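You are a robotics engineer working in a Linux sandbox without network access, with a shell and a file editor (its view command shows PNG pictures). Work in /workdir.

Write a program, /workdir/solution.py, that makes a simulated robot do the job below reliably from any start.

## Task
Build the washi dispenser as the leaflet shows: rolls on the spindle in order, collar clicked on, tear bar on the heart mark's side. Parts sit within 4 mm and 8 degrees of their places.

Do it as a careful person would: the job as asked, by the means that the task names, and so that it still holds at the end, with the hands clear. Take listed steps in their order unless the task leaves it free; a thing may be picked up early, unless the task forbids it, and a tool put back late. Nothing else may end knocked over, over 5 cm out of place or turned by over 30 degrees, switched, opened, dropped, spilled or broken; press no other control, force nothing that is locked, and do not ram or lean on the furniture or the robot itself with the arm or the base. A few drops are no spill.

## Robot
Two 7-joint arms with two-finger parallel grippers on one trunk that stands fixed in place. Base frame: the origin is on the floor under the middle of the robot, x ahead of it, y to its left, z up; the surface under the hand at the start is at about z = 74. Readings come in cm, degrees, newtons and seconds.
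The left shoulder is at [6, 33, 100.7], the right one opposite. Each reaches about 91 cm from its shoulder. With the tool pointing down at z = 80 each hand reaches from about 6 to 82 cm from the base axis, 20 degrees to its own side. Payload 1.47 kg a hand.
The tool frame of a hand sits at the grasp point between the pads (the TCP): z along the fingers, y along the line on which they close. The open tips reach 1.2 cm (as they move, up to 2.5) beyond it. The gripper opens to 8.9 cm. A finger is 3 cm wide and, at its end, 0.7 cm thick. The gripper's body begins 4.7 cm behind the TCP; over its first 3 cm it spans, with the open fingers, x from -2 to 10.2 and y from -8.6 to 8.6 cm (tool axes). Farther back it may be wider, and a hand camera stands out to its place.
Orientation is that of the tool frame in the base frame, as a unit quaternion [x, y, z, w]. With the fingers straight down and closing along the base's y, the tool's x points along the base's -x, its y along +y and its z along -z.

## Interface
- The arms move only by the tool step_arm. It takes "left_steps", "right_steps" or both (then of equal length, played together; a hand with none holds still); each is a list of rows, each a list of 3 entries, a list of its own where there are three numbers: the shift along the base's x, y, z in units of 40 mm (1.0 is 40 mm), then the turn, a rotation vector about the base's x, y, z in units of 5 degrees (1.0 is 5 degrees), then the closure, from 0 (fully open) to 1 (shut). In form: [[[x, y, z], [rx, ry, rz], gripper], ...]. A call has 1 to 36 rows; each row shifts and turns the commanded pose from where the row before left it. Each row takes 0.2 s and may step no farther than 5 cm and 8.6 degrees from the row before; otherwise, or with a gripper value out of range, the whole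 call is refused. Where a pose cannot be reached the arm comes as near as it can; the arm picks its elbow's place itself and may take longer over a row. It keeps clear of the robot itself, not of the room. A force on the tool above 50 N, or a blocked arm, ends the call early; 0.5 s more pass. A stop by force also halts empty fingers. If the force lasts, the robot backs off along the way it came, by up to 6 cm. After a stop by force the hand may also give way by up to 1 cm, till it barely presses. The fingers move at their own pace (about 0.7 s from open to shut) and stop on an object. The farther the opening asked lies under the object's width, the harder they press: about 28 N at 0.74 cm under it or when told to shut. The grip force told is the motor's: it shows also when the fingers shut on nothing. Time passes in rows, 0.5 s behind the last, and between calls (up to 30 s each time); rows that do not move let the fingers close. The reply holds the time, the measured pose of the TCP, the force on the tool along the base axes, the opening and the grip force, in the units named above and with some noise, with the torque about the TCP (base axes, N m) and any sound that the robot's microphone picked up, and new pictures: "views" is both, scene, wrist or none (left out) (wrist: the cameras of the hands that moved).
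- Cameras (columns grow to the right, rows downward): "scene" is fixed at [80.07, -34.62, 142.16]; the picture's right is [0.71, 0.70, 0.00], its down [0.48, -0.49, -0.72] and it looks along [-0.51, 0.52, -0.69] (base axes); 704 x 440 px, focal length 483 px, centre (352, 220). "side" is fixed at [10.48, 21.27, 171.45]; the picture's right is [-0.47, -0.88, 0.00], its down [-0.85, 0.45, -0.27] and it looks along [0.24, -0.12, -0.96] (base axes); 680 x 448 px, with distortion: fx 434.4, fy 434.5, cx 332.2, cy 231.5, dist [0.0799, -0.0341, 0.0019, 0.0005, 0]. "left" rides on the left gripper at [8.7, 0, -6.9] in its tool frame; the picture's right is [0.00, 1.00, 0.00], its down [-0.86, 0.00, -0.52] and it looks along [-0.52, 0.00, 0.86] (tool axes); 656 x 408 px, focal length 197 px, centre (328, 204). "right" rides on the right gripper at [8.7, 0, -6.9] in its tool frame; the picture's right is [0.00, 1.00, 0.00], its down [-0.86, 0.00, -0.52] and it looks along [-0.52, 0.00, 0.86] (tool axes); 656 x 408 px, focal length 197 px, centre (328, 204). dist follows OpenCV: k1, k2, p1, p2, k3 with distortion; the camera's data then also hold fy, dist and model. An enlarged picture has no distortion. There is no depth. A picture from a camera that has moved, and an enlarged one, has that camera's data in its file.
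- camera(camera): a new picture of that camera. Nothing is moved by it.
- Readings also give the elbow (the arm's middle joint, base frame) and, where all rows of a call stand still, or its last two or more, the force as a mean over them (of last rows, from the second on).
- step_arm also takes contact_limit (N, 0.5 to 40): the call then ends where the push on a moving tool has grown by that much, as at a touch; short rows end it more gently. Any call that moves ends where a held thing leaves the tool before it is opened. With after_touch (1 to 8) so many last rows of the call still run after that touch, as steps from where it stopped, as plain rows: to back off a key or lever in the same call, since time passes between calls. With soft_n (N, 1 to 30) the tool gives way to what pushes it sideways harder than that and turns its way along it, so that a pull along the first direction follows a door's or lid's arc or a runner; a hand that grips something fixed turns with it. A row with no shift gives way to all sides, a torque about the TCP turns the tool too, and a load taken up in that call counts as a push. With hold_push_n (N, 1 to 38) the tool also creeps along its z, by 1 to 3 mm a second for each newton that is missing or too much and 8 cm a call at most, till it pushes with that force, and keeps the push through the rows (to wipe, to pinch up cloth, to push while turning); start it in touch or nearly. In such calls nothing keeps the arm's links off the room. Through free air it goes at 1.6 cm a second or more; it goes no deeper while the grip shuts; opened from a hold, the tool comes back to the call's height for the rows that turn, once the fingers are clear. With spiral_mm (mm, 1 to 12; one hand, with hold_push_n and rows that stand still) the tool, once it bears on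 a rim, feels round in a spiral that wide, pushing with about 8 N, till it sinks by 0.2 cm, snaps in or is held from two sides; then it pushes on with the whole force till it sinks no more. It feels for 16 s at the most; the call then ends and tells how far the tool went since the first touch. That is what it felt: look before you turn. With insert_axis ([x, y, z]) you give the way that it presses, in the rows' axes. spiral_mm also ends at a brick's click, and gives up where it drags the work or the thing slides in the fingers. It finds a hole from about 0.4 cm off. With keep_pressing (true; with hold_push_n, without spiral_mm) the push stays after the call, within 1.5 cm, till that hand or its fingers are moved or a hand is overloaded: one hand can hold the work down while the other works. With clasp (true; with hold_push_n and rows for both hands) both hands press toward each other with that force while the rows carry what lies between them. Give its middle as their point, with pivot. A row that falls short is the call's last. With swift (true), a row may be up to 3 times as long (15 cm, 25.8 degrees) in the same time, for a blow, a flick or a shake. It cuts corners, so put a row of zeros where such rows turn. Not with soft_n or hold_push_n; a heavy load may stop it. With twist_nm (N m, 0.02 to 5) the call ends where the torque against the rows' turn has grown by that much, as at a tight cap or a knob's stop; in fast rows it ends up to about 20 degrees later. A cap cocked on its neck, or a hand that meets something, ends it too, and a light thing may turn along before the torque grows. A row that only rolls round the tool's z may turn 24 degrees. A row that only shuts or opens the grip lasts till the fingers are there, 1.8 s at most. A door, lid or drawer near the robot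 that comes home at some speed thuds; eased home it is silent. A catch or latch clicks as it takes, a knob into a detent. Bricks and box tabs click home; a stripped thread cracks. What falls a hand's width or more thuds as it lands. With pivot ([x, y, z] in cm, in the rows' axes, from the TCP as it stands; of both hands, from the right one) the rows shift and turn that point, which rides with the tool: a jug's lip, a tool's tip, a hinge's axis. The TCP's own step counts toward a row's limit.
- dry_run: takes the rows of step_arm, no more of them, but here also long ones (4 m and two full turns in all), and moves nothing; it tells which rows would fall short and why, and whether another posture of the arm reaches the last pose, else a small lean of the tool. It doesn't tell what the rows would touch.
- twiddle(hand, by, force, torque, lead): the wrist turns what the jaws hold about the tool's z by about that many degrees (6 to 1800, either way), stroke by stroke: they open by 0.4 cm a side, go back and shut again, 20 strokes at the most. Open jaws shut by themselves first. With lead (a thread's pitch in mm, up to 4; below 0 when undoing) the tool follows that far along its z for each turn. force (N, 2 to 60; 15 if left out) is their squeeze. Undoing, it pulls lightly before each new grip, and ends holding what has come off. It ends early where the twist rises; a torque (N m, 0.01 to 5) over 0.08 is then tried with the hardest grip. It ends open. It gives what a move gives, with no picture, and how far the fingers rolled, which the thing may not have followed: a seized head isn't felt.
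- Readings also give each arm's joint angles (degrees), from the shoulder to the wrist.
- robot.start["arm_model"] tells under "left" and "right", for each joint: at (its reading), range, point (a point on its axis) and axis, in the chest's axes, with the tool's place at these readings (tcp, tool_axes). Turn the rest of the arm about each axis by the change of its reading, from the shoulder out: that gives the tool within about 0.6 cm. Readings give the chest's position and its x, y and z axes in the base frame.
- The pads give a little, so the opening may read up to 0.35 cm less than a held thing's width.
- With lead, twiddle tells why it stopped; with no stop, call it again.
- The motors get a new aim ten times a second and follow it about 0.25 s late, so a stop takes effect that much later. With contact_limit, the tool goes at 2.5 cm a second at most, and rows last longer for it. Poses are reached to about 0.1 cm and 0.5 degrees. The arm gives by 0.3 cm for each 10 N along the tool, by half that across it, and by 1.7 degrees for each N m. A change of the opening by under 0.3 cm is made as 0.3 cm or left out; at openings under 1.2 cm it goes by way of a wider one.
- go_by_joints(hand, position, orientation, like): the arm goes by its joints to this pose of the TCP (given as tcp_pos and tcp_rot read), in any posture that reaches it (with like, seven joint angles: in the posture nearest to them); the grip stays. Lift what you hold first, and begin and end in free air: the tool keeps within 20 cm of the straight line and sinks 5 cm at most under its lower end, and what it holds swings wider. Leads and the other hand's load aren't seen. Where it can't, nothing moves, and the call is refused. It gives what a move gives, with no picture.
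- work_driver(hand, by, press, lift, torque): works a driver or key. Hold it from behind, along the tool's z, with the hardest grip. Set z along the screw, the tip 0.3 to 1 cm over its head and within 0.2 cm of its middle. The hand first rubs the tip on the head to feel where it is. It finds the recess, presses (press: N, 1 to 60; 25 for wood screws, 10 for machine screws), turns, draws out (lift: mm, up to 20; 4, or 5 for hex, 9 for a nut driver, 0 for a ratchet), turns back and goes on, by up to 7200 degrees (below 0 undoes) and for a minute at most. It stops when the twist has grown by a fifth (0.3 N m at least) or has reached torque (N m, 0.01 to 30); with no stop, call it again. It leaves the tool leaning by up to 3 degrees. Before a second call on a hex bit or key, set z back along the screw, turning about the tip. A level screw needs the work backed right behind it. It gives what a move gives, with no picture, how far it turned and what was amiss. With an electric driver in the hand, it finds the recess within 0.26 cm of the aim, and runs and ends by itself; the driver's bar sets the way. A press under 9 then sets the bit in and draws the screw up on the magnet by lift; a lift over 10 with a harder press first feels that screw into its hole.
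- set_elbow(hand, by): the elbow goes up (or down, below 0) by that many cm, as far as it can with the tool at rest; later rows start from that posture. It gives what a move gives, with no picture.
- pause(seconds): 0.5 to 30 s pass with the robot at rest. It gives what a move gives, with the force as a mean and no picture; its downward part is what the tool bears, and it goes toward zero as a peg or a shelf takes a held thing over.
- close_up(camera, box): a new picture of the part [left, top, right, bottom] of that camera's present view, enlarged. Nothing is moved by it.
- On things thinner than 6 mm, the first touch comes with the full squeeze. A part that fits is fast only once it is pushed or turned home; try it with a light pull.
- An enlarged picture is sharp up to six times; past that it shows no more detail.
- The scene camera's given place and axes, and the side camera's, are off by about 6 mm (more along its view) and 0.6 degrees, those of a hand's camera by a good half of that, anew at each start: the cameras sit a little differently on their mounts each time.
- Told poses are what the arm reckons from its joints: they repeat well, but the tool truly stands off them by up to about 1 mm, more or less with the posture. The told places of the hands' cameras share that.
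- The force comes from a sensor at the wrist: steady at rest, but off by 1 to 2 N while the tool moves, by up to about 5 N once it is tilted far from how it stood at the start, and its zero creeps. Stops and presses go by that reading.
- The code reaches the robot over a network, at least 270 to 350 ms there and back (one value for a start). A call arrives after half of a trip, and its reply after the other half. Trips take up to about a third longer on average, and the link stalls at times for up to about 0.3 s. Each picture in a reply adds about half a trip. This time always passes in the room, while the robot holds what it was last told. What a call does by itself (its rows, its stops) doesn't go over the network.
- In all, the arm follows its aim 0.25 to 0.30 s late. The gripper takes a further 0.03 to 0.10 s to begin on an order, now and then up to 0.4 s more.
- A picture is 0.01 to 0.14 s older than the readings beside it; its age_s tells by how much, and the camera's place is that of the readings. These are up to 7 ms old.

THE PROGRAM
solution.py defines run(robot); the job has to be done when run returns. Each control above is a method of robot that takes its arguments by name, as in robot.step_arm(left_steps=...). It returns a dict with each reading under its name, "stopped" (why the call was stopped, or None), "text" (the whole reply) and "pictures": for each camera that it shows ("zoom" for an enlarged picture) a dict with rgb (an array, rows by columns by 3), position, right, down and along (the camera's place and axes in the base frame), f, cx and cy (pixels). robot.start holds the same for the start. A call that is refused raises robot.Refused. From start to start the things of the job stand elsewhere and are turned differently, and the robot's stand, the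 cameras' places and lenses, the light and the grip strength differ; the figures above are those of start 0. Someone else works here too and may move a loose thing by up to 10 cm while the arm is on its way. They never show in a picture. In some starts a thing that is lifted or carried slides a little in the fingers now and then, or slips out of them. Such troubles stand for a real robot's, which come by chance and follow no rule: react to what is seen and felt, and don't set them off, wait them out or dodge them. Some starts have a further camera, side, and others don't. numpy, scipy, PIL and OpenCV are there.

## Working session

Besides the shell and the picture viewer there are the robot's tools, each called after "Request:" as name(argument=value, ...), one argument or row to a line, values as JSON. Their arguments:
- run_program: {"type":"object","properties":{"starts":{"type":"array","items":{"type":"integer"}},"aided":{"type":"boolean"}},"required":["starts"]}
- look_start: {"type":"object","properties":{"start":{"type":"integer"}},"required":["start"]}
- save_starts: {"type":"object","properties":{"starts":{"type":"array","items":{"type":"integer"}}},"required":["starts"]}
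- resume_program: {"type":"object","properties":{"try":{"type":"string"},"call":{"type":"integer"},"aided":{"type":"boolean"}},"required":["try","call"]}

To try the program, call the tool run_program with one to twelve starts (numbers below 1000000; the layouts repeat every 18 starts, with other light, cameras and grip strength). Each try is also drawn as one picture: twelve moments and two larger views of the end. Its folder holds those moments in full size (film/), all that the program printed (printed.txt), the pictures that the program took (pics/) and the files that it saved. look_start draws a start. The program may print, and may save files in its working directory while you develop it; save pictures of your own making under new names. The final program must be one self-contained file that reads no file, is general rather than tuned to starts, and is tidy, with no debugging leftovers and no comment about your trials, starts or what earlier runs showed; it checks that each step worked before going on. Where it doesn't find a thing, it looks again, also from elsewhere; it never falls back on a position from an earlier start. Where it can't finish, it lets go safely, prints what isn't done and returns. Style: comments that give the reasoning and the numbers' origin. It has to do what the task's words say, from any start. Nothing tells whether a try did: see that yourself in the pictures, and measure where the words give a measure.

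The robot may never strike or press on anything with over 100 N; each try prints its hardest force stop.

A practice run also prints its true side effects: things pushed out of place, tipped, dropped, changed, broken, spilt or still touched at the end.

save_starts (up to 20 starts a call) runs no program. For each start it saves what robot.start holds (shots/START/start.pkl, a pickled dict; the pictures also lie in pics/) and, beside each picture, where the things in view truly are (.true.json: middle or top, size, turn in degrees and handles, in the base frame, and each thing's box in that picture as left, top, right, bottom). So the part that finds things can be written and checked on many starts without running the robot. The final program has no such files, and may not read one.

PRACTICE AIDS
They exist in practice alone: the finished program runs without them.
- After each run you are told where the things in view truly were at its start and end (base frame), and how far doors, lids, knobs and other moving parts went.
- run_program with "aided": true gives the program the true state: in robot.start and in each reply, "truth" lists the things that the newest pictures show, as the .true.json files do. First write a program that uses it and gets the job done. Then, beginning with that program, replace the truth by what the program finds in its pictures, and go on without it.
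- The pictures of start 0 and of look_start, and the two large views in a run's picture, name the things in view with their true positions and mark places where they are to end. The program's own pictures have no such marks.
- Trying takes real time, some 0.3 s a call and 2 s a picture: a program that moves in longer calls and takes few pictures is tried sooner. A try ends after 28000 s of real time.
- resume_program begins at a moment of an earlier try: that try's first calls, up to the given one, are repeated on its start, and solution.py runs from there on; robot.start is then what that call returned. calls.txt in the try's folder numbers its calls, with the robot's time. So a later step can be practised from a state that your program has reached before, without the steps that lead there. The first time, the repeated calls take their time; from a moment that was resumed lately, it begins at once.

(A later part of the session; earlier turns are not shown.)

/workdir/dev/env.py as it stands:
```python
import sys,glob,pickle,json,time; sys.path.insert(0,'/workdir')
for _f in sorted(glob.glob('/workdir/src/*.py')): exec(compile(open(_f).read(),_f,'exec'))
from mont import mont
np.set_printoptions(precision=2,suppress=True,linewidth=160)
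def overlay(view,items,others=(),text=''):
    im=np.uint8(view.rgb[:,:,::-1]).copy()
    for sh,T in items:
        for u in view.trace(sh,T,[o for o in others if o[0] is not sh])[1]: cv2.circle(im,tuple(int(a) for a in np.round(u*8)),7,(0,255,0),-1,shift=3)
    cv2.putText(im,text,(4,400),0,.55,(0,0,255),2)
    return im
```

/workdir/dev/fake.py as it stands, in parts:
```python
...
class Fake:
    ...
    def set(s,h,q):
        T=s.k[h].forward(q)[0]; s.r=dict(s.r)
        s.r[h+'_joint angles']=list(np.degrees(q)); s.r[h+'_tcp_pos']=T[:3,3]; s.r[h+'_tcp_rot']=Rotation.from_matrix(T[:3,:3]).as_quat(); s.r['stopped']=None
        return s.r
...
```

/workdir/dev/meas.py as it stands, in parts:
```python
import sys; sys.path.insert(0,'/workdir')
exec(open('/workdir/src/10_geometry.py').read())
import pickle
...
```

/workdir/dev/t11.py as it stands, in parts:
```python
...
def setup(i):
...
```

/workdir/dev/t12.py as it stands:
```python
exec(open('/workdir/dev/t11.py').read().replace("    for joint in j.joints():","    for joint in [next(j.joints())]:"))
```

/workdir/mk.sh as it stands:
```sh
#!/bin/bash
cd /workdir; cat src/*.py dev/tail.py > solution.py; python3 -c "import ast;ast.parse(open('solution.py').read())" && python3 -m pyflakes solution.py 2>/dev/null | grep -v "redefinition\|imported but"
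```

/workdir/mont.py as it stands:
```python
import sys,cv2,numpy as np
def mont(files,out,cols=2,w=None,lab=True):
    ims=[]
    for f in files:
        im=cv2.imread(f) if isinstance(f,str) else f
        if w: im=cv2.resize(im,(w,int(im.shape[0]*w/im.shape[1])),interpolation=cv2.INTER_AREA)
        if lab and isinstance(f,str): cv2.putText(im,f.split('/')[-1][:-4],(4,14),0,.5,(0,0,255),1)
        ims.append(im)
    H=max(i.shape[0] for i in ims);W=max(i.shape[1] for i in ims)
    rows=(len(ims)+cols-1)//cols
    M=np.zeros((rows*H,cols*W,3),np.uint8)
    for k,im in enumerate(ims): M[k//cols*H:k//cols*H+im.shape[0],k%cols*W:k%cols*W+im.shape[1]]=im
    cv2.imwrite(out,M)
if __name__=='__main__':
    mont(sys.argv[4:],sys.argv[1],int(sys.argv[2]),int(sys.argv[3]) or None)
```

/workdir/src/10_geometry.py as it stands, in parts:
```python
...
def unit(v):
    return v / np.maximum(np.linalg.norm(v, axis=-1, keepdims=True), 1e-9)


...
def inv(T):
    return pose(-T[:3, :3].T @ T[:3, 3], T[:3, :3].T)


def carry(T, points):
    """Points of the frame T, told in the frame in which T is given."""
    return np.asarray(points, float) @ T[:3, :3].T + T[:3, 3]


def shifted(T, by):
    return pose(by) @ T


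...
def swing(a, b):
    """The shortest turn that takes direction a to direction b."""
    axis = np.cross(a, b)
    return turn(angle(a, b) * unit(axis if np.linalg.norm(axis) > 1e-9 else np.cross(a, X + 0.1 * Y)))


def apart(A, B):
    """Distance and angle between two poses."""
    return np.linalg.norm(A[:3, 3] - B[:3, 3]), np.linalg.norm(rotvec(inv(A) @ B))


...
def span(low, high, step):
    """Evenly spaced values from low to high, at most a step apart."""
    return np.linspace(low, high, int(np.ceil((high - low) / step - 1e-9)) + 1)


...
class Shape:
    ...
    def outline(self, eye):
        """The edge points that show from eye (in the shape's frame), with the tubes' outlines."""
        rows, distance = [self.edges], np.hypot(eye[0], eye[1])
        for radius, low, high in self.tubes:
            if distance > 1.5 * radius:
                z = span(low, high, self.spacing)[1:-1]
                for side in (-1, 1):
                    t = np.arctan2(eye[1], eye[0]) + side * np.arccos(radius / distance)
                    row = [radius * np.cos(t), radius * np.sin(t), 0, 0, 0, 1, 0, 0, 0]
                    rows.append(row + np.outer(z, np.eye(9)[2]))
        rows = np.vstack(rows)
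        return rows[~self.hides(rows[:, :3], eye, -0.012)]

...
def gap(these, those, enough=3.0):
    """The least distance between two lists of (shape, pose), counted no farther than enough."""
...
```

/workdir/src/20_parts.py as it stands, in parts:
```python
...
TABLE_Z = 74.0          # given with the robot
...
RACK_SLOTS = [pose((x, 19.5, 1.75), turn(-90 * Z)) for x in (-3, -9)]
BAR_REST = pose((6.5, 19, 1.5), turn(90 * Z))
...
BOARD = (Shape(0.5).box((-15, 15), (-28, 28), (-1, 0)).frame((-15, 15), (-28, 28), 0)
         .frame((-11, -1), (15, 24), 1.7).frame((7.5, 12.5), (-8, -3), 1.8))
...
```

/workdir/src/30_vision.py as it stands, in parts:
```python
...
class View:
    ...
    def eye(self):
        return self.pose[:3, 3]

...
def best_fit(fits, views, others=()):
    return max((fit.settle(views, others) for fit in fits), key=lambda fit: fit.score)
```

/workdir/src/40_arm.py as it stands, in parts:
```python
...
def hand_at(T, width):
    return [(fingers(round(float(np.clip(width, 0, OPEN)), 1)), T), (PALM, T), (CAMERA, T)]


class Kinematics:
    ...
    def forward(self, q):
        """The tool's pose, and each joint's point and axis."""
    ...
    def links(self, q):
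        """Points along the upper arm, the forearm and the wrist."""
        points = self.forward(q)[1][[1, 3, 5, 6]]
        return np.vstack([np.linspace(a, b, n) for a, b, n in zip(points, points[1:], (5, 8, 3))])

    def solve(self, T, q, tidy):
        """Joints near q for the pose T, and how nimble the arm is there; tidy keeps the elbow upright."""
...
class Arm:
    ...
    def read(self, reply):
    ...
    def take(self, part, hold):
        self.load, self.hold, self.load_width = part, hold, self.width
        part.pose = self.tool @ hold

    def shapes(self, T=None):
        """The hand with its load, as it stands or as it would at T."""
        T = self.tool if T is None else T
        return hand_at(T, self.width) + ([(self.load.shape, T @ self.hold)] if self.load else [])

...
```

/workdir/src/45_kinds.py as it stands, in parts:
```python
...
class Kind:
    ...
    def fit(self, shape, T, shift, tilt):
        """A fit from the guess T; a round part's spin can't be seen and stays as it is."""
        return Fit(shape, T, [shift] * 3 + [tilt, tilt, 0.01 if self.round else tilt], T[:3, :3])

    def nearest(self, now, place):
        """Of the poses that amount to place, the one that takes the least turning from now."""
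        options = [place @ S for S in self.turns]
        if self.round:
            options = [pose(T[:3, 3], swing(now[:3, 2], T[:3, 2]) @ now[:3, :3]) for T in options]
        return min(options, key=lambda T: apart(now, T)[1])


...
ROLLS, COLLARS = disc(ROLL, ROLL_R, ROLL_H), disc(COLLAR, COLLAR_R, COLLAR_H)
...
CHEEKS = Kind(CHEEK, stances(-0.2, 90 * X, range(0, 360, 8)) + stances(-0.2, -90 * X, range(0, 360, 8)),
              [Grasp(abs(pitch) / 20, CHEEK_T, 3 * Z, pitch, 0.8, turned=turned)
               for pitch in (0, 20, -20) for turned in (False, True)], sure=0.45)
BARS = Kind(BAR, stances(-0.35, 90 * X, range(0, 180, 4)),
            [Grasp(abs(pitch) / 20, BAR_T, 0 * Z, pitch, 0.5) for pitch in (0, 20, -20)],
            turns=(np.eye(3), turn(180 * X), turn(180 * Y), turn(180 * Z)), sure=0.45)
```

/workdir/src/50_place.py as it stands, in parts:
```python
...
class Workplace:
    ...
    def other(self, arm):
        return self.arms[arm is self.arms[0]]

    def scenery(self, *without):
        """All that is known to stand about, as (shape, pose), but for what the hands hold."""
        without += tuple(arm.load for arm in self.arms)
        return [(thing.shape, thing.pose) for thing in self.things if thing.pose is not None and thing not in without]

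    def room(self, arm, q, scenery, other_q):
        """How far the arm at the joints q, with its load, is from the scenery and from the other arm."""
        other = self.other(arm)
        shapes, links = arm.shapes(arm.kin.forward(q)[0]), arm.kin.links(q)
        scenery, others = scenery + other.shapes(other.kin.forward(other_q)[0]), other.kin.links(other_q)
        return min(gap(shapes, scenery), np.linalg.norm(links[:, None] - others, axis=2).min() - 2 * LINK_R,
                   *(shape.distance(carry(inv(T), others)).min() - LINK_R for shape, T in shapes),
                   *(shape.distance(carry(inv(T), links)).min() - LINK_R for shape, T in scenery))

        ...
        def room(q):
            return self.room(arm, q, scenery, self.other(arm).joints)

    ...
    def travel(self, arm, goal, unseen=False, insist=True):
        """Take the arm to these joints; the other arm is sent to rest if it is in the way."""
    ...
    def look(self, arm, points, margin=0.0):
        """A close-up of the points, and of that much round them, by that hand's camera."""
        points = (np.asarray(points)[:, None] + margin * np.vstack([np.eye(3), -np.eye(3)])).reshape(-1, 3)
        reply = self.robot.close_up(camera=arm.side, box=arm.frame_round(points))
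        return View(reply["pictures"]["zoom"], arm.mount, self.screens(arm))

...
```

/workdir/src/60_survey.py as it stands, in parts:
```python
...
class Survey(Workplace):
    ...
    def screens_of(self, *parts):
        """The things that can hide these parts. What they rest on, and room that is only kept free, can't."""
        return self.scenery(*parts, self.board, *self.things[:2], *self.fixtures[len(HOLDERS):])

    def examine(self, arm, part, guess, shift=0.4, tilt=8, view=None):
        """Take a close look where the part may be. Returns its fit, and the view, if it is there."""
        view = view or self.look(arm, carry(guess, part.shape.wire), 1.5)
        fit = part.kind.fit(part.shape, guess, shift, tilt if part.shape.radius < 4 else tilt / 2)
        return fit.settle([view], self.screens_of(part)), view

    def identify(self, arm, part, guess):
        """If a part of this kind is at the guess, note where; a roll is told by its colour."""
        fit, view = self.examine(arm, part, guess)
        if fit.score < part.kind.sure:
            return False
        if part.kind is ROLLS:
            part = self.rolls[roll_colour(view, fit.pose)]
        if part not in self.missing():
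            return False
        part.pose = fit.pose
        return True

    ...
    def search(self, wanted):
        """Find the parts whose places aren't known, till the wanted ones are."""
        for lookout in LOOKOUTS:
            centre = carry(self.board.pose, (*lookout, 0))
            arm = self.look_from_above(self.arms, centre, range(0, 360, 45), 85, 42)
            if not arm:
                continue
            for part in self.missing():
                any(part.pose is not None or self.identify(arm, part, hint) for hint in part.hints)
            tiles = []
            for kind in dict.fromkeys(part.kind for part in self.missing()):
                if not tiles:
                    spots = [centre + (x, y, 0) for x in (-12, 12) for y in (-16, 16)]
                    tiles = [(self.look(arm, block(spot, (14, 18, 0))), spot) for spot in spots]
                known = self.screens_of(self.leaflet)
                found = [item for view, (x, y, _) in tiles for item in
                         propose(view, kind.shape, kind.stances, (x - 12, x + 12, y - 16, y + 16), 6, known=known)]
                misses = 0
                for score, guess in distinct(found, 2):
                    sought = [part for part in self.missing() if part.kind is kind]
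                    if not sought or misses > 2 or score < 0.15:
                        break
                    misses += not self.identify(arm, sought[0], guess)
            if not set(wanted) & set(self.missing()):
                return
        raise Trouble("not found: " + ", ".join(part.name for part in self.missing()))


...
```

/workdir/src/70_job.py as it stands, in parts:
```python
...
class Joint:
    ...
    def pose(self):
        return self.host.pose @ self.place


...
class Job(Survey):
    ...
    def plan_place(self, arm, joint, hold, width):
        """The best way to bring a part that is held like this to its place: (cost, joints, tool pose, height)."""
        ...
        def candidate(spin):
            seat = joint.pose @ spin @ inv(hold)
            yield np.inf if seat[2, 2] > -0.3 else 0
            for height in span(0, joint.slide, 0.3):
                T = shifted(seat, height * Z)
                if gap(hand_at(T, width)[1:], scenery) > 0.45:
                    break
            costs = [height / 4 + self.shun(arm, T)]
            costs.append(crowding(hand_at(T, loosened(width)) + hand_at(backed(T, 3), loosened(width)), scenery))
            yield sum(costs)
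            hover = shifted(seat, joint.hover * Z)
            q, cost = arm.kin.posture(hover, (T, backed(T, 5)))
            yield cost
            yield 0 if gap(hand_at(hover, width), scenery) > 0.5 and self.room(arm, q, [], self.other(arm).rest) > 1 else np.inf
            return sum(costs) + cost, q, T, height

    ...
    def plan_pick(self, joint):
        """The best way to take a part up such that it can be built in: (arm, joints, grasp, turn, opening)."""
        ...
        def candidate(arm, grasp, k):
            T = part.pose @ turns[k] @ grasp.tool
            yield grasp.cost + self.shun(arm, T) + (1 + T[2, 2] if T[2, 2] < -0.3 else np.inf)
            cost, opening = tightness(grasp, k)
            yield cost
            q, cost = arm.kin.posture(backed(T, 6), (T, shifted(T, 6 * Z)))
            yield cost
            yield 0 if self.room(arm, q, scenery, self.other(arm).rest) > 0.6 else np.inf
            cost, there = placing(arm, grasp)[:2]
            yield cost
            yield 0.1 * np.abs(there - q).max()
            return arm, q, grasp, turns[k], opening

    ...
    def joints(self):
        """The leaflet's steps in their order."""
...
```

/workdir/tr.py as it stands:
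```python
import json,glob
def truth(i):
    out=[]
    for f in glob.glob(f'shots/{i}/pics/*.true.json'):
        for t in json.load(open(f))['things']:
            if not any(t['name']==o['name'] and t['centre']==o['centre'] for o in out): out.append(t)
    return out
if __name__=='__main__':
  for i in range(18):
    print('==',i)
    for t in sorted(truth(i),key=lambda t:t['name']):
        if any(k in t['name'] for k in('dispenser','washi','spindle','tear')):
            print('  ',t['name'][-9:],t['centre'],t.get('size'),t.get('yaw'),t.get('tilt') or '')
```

Request:
run_program(
  starts=[13],
)

```text
start 13: the program ran to its end; ended at 82 s after 56 calls; force stops 0; side effects: none; picture: runs/009_start13/film.png
truly, at the start (base frame, cm): dispenser cheek middle [30.2, 11.4, 78.7], turned -90.0 degrees; dispenser cheek middle [36.2, 11.4, 78.7], turned -90.0 degrees; tear bar middle [45.7, 11.0, 76.5], turned -90.0 degrees; roll spindle middle [36.3, -28.6, 76.7], turned -68.0 degrees; washi roll middle [25.4, -23.5, 75.8], turned 119.0 degrees; washi roll middle [23.8, -12.6, 75.7], turned -127.0 degrees; washi roll middle [44.6, -21.5, 75.8], turned -38.0 degrees; washi roll middle [24.5, 4.3, 75.8], turned 51.0 degrees; washi roll middle [52.7, -22.5, 75.8], turned -101.0 degrees; spindle collar middle [48.9, -6.7, 75.6], turned -33.0 degrees; folded teal t-shirt middle [58.2, -48.4, 77.0], turned -89.0 degrees; folded teal t-shirt middle [58.8, -47.9, 75.0], turned -91.0 degrees; dispenser base middle [34.2, -8.0, 76.0], turned -90.0 degrees; dispenser kit board middle [39.2, -8.0, 75.4], turned -90.0 degrees; dispenser leaflet middle [72.4, -10.3, 87.3], turned -91.0 degrees; yellow t-shirt middle [61.4, 33.3, 77.7], its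 own corners (two of the hem, then the upper outer ends) [[62.8, 28.4, 74.5], [56.8, 30.2, 74.6], [52.7, 33.1, 74.5], [62.7, 36.8, 74.6]], the middle of its top edge [56.8, 31.5, 79.1], 18% lying open
truly, at the end (base frame, cm): dispenser cheek middle [30.2, 11.4, 78.7], turned -90.0 degrees; dispenser cheek middle [36.2, 11.4, 78.7], turned -90.0 degrees; tear bar middle [45.7, 11.0, 76.5], turned -90.0 degrees; roll spindle middle [36.3, -28.6, 76.7], turned -68.0 degrees; washi roll middle [25.4, -23.5, 75.8], turned 119.0 degrees; washi roll middle [23.8, -12.6, 75.7], turned -127.0 degrees; washi roll middle [44.6, -21.5, 75.8], turned -38.0 degrees; washi roll middle [24.5, 4.3, 75.8], turned 51.0 degrees; washi roll middle [52.7, -22.5, 75.8], turned -101.0 degrees; spindle collar middle [48.9, -6.7, 75.6], turned -33.0 degrees; dispenser kit board middle [39.2, -8.0, 75.4], turned -90.0 degrees; dispenser base middle [34.2, -8.0, 76.0], turned -90.0 degrees; folded teal t-shirt middle [58.2, -48.4, 77.0], turned -89.0 degrees; yellow t-shirt middle [61.4, 33.3, 77.7], its own corners (two of the hem, then the upper outer ends) [[62.8, 28.4, 74.5], [56.8, 30.2, 74.6], [52.7, 33.1, 74.5], [62.7, 36.8, 74.6]], the middle of its top edge [56.8, 31.5, 79.1], 18% lying open; t-shirt basket middle [60.2, 33.0, 77.2], turned 0.0 degrees; folded teal t-shirt middle [58.8, -47.9, 75.0], turned -91.0 degrees
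~~^^^^^^^
  File "solution.py", line 1484, in <lambda>
    old=getattr(cls,name); setattr(cls,name,lambda s,*a,**k:f(old,s,*a,**k))
                                                            ~^^^^^^^^^^^^^^
  File "solution.py", line 1516, in _
    t=time.time(); r=old(s,joint,*a,**k); g=r[2]
                     ~~~^^^^^^^^^^^^^^^^
  File "solution.py", line 1272, in plan_pick
    raise Trouble(f"there is no way to take the {part.name}")
<run_path>.Trouble: there is no way to take the spindle
```

```bash
cd /workdir; grep -v "swing\|TEXT" runs/009_start13/log.txt | cut -c1-200 | head -50; grep TEXT runs/009_start13/log.txt | head -3; python3 mont.py v/a.png 4 440 runs/009_start13/o*.jpg
```

```text
[21s #10] CAL left [ 0.28  0.11 -0.45] [-0.06  0.42  0.02] [34.19 -7.95 77.  ]
[44s #21] CAL right [-0.02  0.28 -0.75] [ 0.18 -0.22 -0.53] [34.09 -8.07 77.  ]
[48s #25] examine first cheek 0.62 317 [35.92 11.38 76.76] [ 0.01 -0.    1.  ] d [0.1  0.38]
[48s #26] examine second cheek 0.63 319 [29.94 11.31 76.84] [ 0. -0.  1.] d [0.17 0.28]
[48s #27] examine tear bar 0.74 275 [45.45 11.24 75.86] [0.01 0.01 1.  ] d [0.7  0.68]
[48s #32] examine pink roll 0.83 285 [ 52.58 -22.46  75.71] [ 0.01 -0.    1.  ] d [1.02 0.43]
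[48s #32] colour black [0.29 0.29 0.32] [191.85 185.7  174.97]
[48s #33] examine pink roll 0.87 283 [ 44.49 -21.51  75.7 ] [ 0.   -0.01  1.  ] d [0.99 0.43]
[48s #33] colour orange [0.95 0.59 0.3 ] [175.64 167.93 157.82]
[48s #34] examine pink roll 0.84 288 [24.25  4.16 75.84] [ 0. -0.  1.] d [0.15 0.19]
[48s #34] colour purple [0.54 0.43 0.76] [179.89 173.91 168.57]
[48s #35] examine pink roll 0.49 282 [ 25.14 -23.76  76.21] [0.27 0.21 0.94] d [0.74 6.71]
[48s #36] examine pink roll 0.33 251 [48.81 -6.67 74.55] [-0.14 -0.18  0.97] d [ 0.31 13.11]
[48s #37] examine pink roll 0.74 288 [ 23.61 -12.78  75.62] [-0.5  -0.01  0.87] d [0.18 4.01]
[48s #37] colour teal [0.25 0.64 0.65] [158.48 159.69 151.32]
[48s #38] examine pink roll 0.52 140 [ 64.46 -15.99  76.69] [ 0.06  1.   -0.03] d [0.09 4.1 ]
[48s #39] examine collar 0.76 228 [48.71 -6.69 75.52] [ 0.   -0.01  1.  ] d [0.11 0.57]
[48s #40] examine spindle 0.3 296 [ 63.22 -13.96  76.61] [ 0.05  1.   -0.08] d [0.26 2.89]
[48s #41] examine spindle 0.49 365 [ 36.16 -28.84  76.21] [-0.92 -0.39 -0.05] d [0.27 2.2 ]
[71s #48] examine pink roll 0.52 289 [46.66 31.17 76.71] [ 1.    0.01 -0.04] d [1.67 2.39]
[71s #49] examine pink roll 0.51 295 [46.64 34.03 76.7 ] [ 1.    0.01 -0.04] d [1.7  2.44]
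[71s #50] examine pink roll 0.52 278 [46.63 35.6  76.75] [ 1.    0.01 -0.04] d [0.08 2.45]
[78s #56] examine pink roll 0.85 288 [ 25.16 -23.62  75.76] [ 0.   -0.01  1.  ] d [1.17 0.41]
[78s #56] colour pink [0.94 0.62 0.75] [188.98 176.41 168.32]
[78s #56] TROUBLE there is no way to take the spindle
[78s #56] Traceback (most recent call last):
  File "solution.py", line 1535, in run
    try: _run(Proxy(robot))
         ~~~~^^^^^^^^^^^^^^
  File "solution.py", line 1453, in run
    job.build_in(joint)
    ~~~~~~~~~~~~^^^^^^^
  File "solution.py", line 1407, in build_in
    arm = self.pick(joint)
  File "solution.py", line 1311, in pick
    arm, q, grasp, turned, opening = self.plan_pick(joint)
                                     ~~~~~~~~~~~~~~^^^^^^^
  File "solution.py", line 1484, in <lambda>
    old=getattr(cls,name); setattr(cls,name,lambda s,*a,**k:f(old,s,*a,**k))
                                                            ~^^^^^^^^^^^^^^
  File "solution.py", line 1516, in _
    t=time.time(); r=old(s,joint,*a,**k); g=r[2]
                     ~~~^^^^^^^^^^^^^^^^
  File "solution.py", line 1272, in plan_pick
    raise Trouble(f"there is no way to take the {part.name}")
<run_path>.Trouble: there is no way to take the spindle

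[78s #56] END real 113
```

View /workdir/v/a.png

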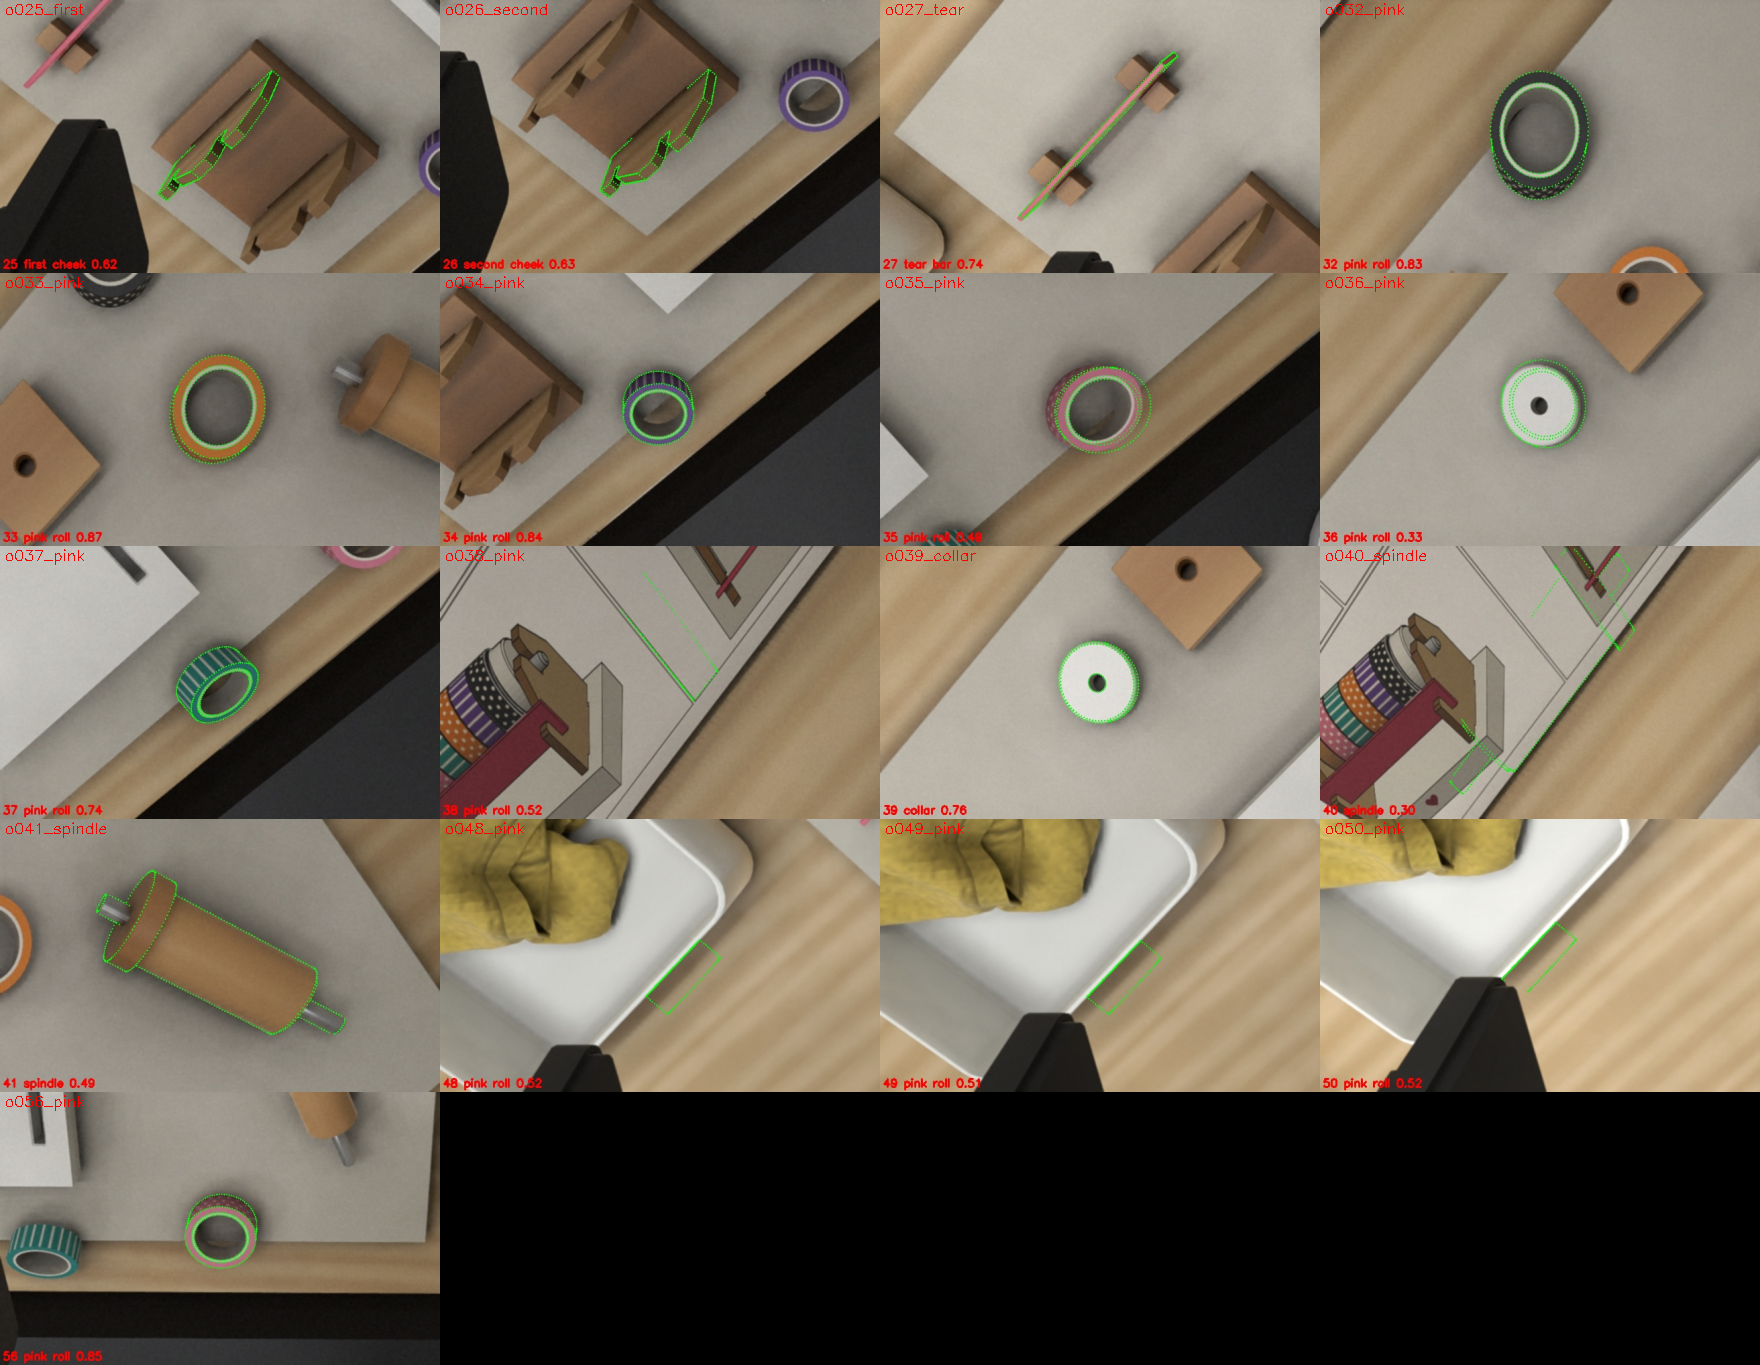

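```bash
cd /workdir; python3 - <<'E'
p='/workdir/src/10_geometry.py'; s=open(p).read()
s=s.replace('''        rows, distance = [self.edges], np.hypot(eye[0], eye[1])
''','''        # The markings on a face run together where it is seen at a graze.
        facing = np.abs((np.cross(self.edges[:, 3:6], self.edges[:, 6:]) * unit(eye - self.edges[:, :3])).sum(1))
        rows, distance = [self.edges[(facing > 0.2) | ~self.edges[:, 6:].any(1)]], np.hypot(eye[0], eye[1])
''')
open(p,'w').write(s)
p='/workdir/src/60_survey.py'; s=open(p).read()
a=s.index('    def examine('); b=s.index('    def identify(')
s=s[:a]+'''    def examine(self, arm, part, guess, shift=0.4, tilt=8):
        """Take a close look where the part may be; returns its fit and the view."""
        view = self.look(arm, carry(guess, part.shape.wire), 1.5)
        guesses = [guess]
        if part.kind in (ROLLS, COLLARS):
            # A disc's face looks much the same when it is tipped as far the other way from the line of sight.
            sight = unit(view.eye - guess[:3, 3])
            face = 0.7 * np.sign(guess[:3, 2] @ sight) * guess[:3, 2]
            flip = swing(face, 2 * (face @ sight) * sight - face)
            guesses.append(pose(guess[:3, 3] + face - flip @ face, flip @ guess[:3, :3]))
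        else:
            tilt /= 2
        return best_fit([part.kind.fit(part.shape, T, shift, tilt) for T in guesses], [view], self.screens_of(part)), view

    def grounded(self, part, T, eye):
        """One picture tells depth poorly, so slide the part along the line of sight till it rests on something."""
        ray = unit(T[:3, 3] - eye)
        for holder in RACK_SLOTS * (part.kind is CHEEKS) + [BAR_REST] * (part.kind is BARS):
            holder = self.board.pose @ holder
            if apart(T, part.kind.nearest(T, holder))[0] < 2:
                return shifted(T, ray * (holder[2, 3] - T[2, 3]) / ray[2])
        for step in span(-1, 1, 0.02):
            points = carry(shifted(T, step * ray), part.shape.wire)
            if min(points[:, 2].min() - TABLE_Z, BOARD.distance(carry(inv(self.board.pose), points)).min()) < 0:
                return shifted(T, step * ray)
        return T

'''+s[b:]
s=s.replace("        part.pose = fit.pose\n        return True","        part.pose = self.grounded(part, fit.pose, view.eye)\n        return True")
s=s.replace("known = self.screens_of(self.leaflet)","known = self.scenery(self.board, *self.things[:2])")
open(p,'w').write(s)
p='/workdir/src/70_job.py'; s=open(p).read()
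s=s.replace("            part.pose = fit.pose\n            T = part","            part.pose = self.grounded(part, fit.pose, view.eye)\n            T = part")
open(p,'w').write(s)
E
cat > dev/t13.py <<'E'
exec(open('/workdir/dev/t11.py').read().split("if __name__")[0])
for i in (5,6):
    j=setup(i); joint=next(j.joints()); p=joint.part
    arm,q,g,S,op=j.plan_pick(joint); print(np.degrees(q).round(),g.tool[:3,2],g.width,j.room(arm,q,j.scenery(),j.other(arm).rest))
    p.pose=p.pose@S; T=p.pose@g.tool
    j.travel(arm,q); print('ok'); q1=arm.kin.solve(shifted(T,6.5*Z),q,0)[0]; arm.read(j.robot.set(arm.side,q1)); arm.width=g.width
    arm.take(p,inv(g.tool)); j.robot.r[arm.side+'_gripper_width']=g.width
    c,q2,T2,h=j.plan_place(arm,joint,arm.hold,arm.width); print(np.degrees(q2).round(),[round(j.room(arm,q1+(q2-q1)*s,j.scenery(),j.other(arm).rest),1) for s in np.linspace(0,1,11)])
    T=arm.kin.forward(q2)[0]
    print([(t.name,round(gap(arm.shapes(T),[(t.shape,t.pose)]),2)) for t in j.things if t.pose is not None and t is not p])
E
python3 dev/t13.py
```

```text
[ 11.   8.   0. 131.  29.  57.  79.] [-0.94  0.   -0.34] 3.04 1.5677050471687357
ok
[ 36.  41.  -0. 142.  -9. -73.  -0.] [np.float64(2.6), np.float64(1.0), np.float64(-0.3), np.float64(-0.2), np.float64(-0.5), np.float64(-0.5), np.float64(-0.9), np.float64(-0.3), np.float64(-0.1), np.float64(-1.8), np.float64(-3.1)]
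[('table', 3.0), ('plinth', 3.0), ('board', 3.0), ('stand', np.float64(1.76)), ('leaflet', 3.0), ('fixture', 3.0), ('fixture', 3.0), ('fixture', 3.0), ('fixture', 3.0), ('fixture', 3.0), ('base', 3.0), ('first cheek', 3.0), ('second cheek', 3.0), ('tear bar', 3.0), ('pink roll', 3.0), ('teal roll', 3.0), ('orange roll', 3.0), ('purple roll', 3.0), ('black roll', 3.0), ('collar', 3.0)]
[  39.   28.   -2.  106.  -20.   30. -132.] [-0.94  0.   -0.34] 3.04 3.0
ok
[ 37.  45.   0. 128.  -8. -63.   1.] [3.0, 3.0, np.float64(2.1), np.float64(1.1), np.float64(0.7), np.float64(0.6), np.float64(0.5), np.float64(0.0), np.float64(0.2), np.float64(-1.4), np.float64(-3.2)]
[('table', 3.0), ('plinth', 3.0), ('board', 3.0), ('stand', np.float64(1.76)), ('leaflet', 3.0), ('fixture', 3.0), ('fixture', 3.0), ('fixture', 3.0), ('fixture', 3.0), ('fixture', 3.0), ('base', 3.0), ('first cheek', 3.0), ('second cheek', 3.0), ('tear bar', 3.0), ('pink roll', 3.0), ('teal roll', 3.0), ('orange roll', 3.0), ('purple roll', 3.0), ('black roll', 3.0), ('collar', 3.0)]
```

```bash
cd /workdir; python3 - <<'E'
p='/workdir/src/50_place.py'; s=open(p).read()
s=s.replace('''    def room(self, arm, q, scenery, other_q):''','''    def room(self, arm, q, scenery, other_q, width=None):''')
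s=s.replace("arm.shapes(arm.kin.forward(q)[0]), arm.kin.links(q)","arm.shapes(arm.kin.forward(q)[0], width), arm.kin.links(q)")
open(p,'w').write(s)
p='/workdir/src/40_arm.py'; s=open(p).read()
s=s.replace("def shapes(self, T=None):","def shapes(self, T=None, width=None):").replace("return hand_at(T, self.width) +","return hand_at(T, width or self.width) +")
open(p,'w').write(s)
p='/workdir/src/70_job.py'; s=open(p).read()
s=s.replace("yield 0 if gap(hand_at(hover, width), scenery) > 0.5 and self.room(arm, q, [], self.other(arm).rest) > 1 else np.inf","yield 0 if self.room(arm, q, scenery, self.other(arm).rest, width) > 0.5 else np.inf")
s=s.replace("yield 0 if self.room(arm, q, scenery, self.other(arm).rest) > 0.6 else np.inf","yield 0 if self.room(arm, q, self.scenery(), self.other(arm).rest) > 0.6 else np.inf")
open(p,'w').write(s)
E
./mk.sh; python3 dev/t12.py 5 6
```

```text
== 5 [41.1 16.5 76.7] [ 0.09  0.99 -0.05]
  spindle      l w 3.04 pitch 70 tilt 27 70 op 0.8 h 0.0 cost 1.3 az 150 (-100, 28) 3.4s
== 6 [57.1 -3.9 76.5] [-0.99  0.1   0.  ]
  spindle      r w 3.04 pitch 70 tilt 20 70 op 1.8 h 0.0 cost 1.1 az -150 (100, 28) 5.0s
```

Request:
run_program(
  starts=[13],
)

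```text
start 13: the program ran to its end; ended at 688 s after 341 calls; force stops 0; side effects: washi roll orange is still touched; washi roll purple is still touched; picture: runs/010_start13/film.png
truly, at the start (base frame, cm): dispenser cheek middle [30.2, 11.4, 78.7], turned -90.0 degrees; dispenser cheek middle [36.2, 11.4, 78.7], turned -90.0 degrees; tear bar middle [45.7, 11.0, 76.5], turned -90.0 degrees; roll spindle middle [36.3, -28.6, 76.7], turned -68.0 degrees; washi roll middle [25.4, -23.5, 75.8], turned 119.0 degrees; washi roll middle [23.8, -12.6, 75.7], turned -127.0 degrees; washi roll middle [44.6, -21.5, 75.8], turned -38.0 degrees; washi roll middle [24.5, 4.3, 75.8], turned 51.0 degrees; washi roll middle [52.7, -22.5, 75.8], turned -101.0 degrees; spindle collar middle [48.9, -6.7, 75.6], turned -33.0 degrees; folded teal t-shirt middle [58.2, -48.4, 77.0], turned -89.0 degrees; folded teal t-shirt middle [58.8, -47.9, 75.0], turned -91.0 degrees; dispenser base middle [34.2, -8.0, 76.0], turned -90.0 degrees; dispenser kit board middle [39.2, -8.0, 75.4], turned -90.0 degrees; dispenser leaflet middle [72.4, -10.3, 87.3], turned -91.0 degrees; yellow t-shirt middle [61.4, 33.3, 77.7], its own corners (two of the hem, then the upper outer ends) [[62.8, 28.4, 74.5], [56.8, 30.2, 74.6], [52.7, 33.1, 74.5], [62.7, 36.8, 74.6]], the middle of its top edge [56.8, 31.5, 79.1], 18% lying open
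truly, at the end (base frame, cm): dispenser cheek middle [34.2, -2.4, 79.0], turned 0.0 degrees; dispenser cheek middle [34.3, -13.6, 79.0], turned 0.0 degrees; tear bar middle [45.7, 11.0, 76.5], turned -90.0 degrees; roll spindle middle [49.1, -13.5, 81.9], turned 45.0 degrees; washi roll middle [49.2, -13.5, 78.8], turned 102.0 degrees; washi roll middle [49.1, -13.4, 80.3], turned 149.0 degrees; washi roll middle [35.4, -7.9, 85.3], turned -5.0 degrees; washi roll middle [35.4, -9.4, 85.3], turned 47.0 degrees; washi roll middle [40.0, -20.9, 75.8], turned 113.0 degrees; spindle collar middle [43.2, -26.1, 75.6], turned 2.0 degrees; dispenser base middle [34.2, -8.0, 76.0], turned -90.0 degrees; dispenser kit board middle [39.2, -8.0, 75.4], turned -90.0 degrees; dispenser leaflet middle [72.4, -10.3, 87.3], turned -91.0 degrees; yellow t-shirt middle [61.4, 33.3, 77.7], its own corners (two of the hem, then the upper outer ends) [[62.8, 28.4, 74.5], [56.8, 30.2, 74.6], [52.7, 33.1, 74.5], [62.7, 36.8, 74.6]], the middle of its top edge [56.8, 31.5, 79.1], 18% lying open; t-shirt basket middle [60.2, 33.0, 77.2], turned 0.0 degrees
spindle 0.44 0.12 0.9
pink roll 0.63 0.28 0.4
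teal roll 0.7 0.17 0.5
orange roll 0.72 0.24 1.0
purple roll 0.74 0.06 0.5
black roll 0.79 0.06 0.2
collar 0.6 0.08 0.5
first cheek 0.75 0.15 0.7
second cheek 0.72 0.03 0.4
all last):
  File "solution.py", line 1558, in run
    try: _run(Proxy(robot))
         ~~~~^^^^^^^^^^^^^^
  File "solution.py", line 1476, in run
    job.build_in(joint)
    ~~~~~~~~~~~~^^^^^^^
  File "solution.py", line 1432, in build_in
    goal, height = self.bring(arm, joint)
                   ~~~~~~~~~~^^^^^^^^^^^^
  File "solution.py", line 1407, in bring
    raise Trouble(f"the {part.name} and its place can't be made out")
<run_path>.Trouble: the spindle and its place can't be made out
```

```bash
cd /workdir; ls; ls src dev runs | head -80; wc -l src/*.py dev/*.py
```

```text
dev
mk.sh
mont.py
pics
runs
shots
solution.py
src
start0
tr.py
v
dev:
cal.py
env.py
fake.py
geo.pkl
lib0.py
meas.py
mount.pkl
n.py
pfit.py
r2.py
rects.py
t1.py
t10.py
t11.py
t12.py
t13.py
t2.py
t3.py
t4.py
t5.py
t6.py
t7.py
t8.py
t9.py
tail.py
tail_survey.py

runs:
002_start4
003_start13
004_start13
005_start13
006_start13
007_start1
007_start4
008_start117
008_start138
008_start161
008_start18
008_start38
008_start57
008_start78
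008_start98
009_start13
010_start13

src:
10_geometry.py
20_parts.py
30_vision.py
40_arm.py
45_kinds.py
50_place.py
60_survey.py
70_job.py
   230 src/10_geometry.py
    83 src/20_parts.py
   272 src/30_vision.py
   206 src/40_arm.py
    86 src/45_kinds.py
   134 src/50_place.py
   185 src/60_survey.py
   282 src/70_job.py
    25 dev/cal.py
    10 dev/env.py
    15 dev/fake.py
    61 dev/lib0.py
    35 dev/meas.py
    11 dev/n.py
    69 dev/pfit.py
     8 dev/r2.py
    19 dev/rects.py
    17 dev/t1.py
     6 dev/t10.py
    45 dev/t11.py
     1 dev/t12.py
    10 dev/t13.py
     7 dev/t2.py
     8 dev/t3.py
    19 dev/t4.py
     9 dev/t5.py
    18 dev/t6.py
    28 dev/t7.py
    18 dev/t8.py
    20 dev/t9.py
    83 dev/tail.py
    22 dev/tail_survey.py
  2042 total
```

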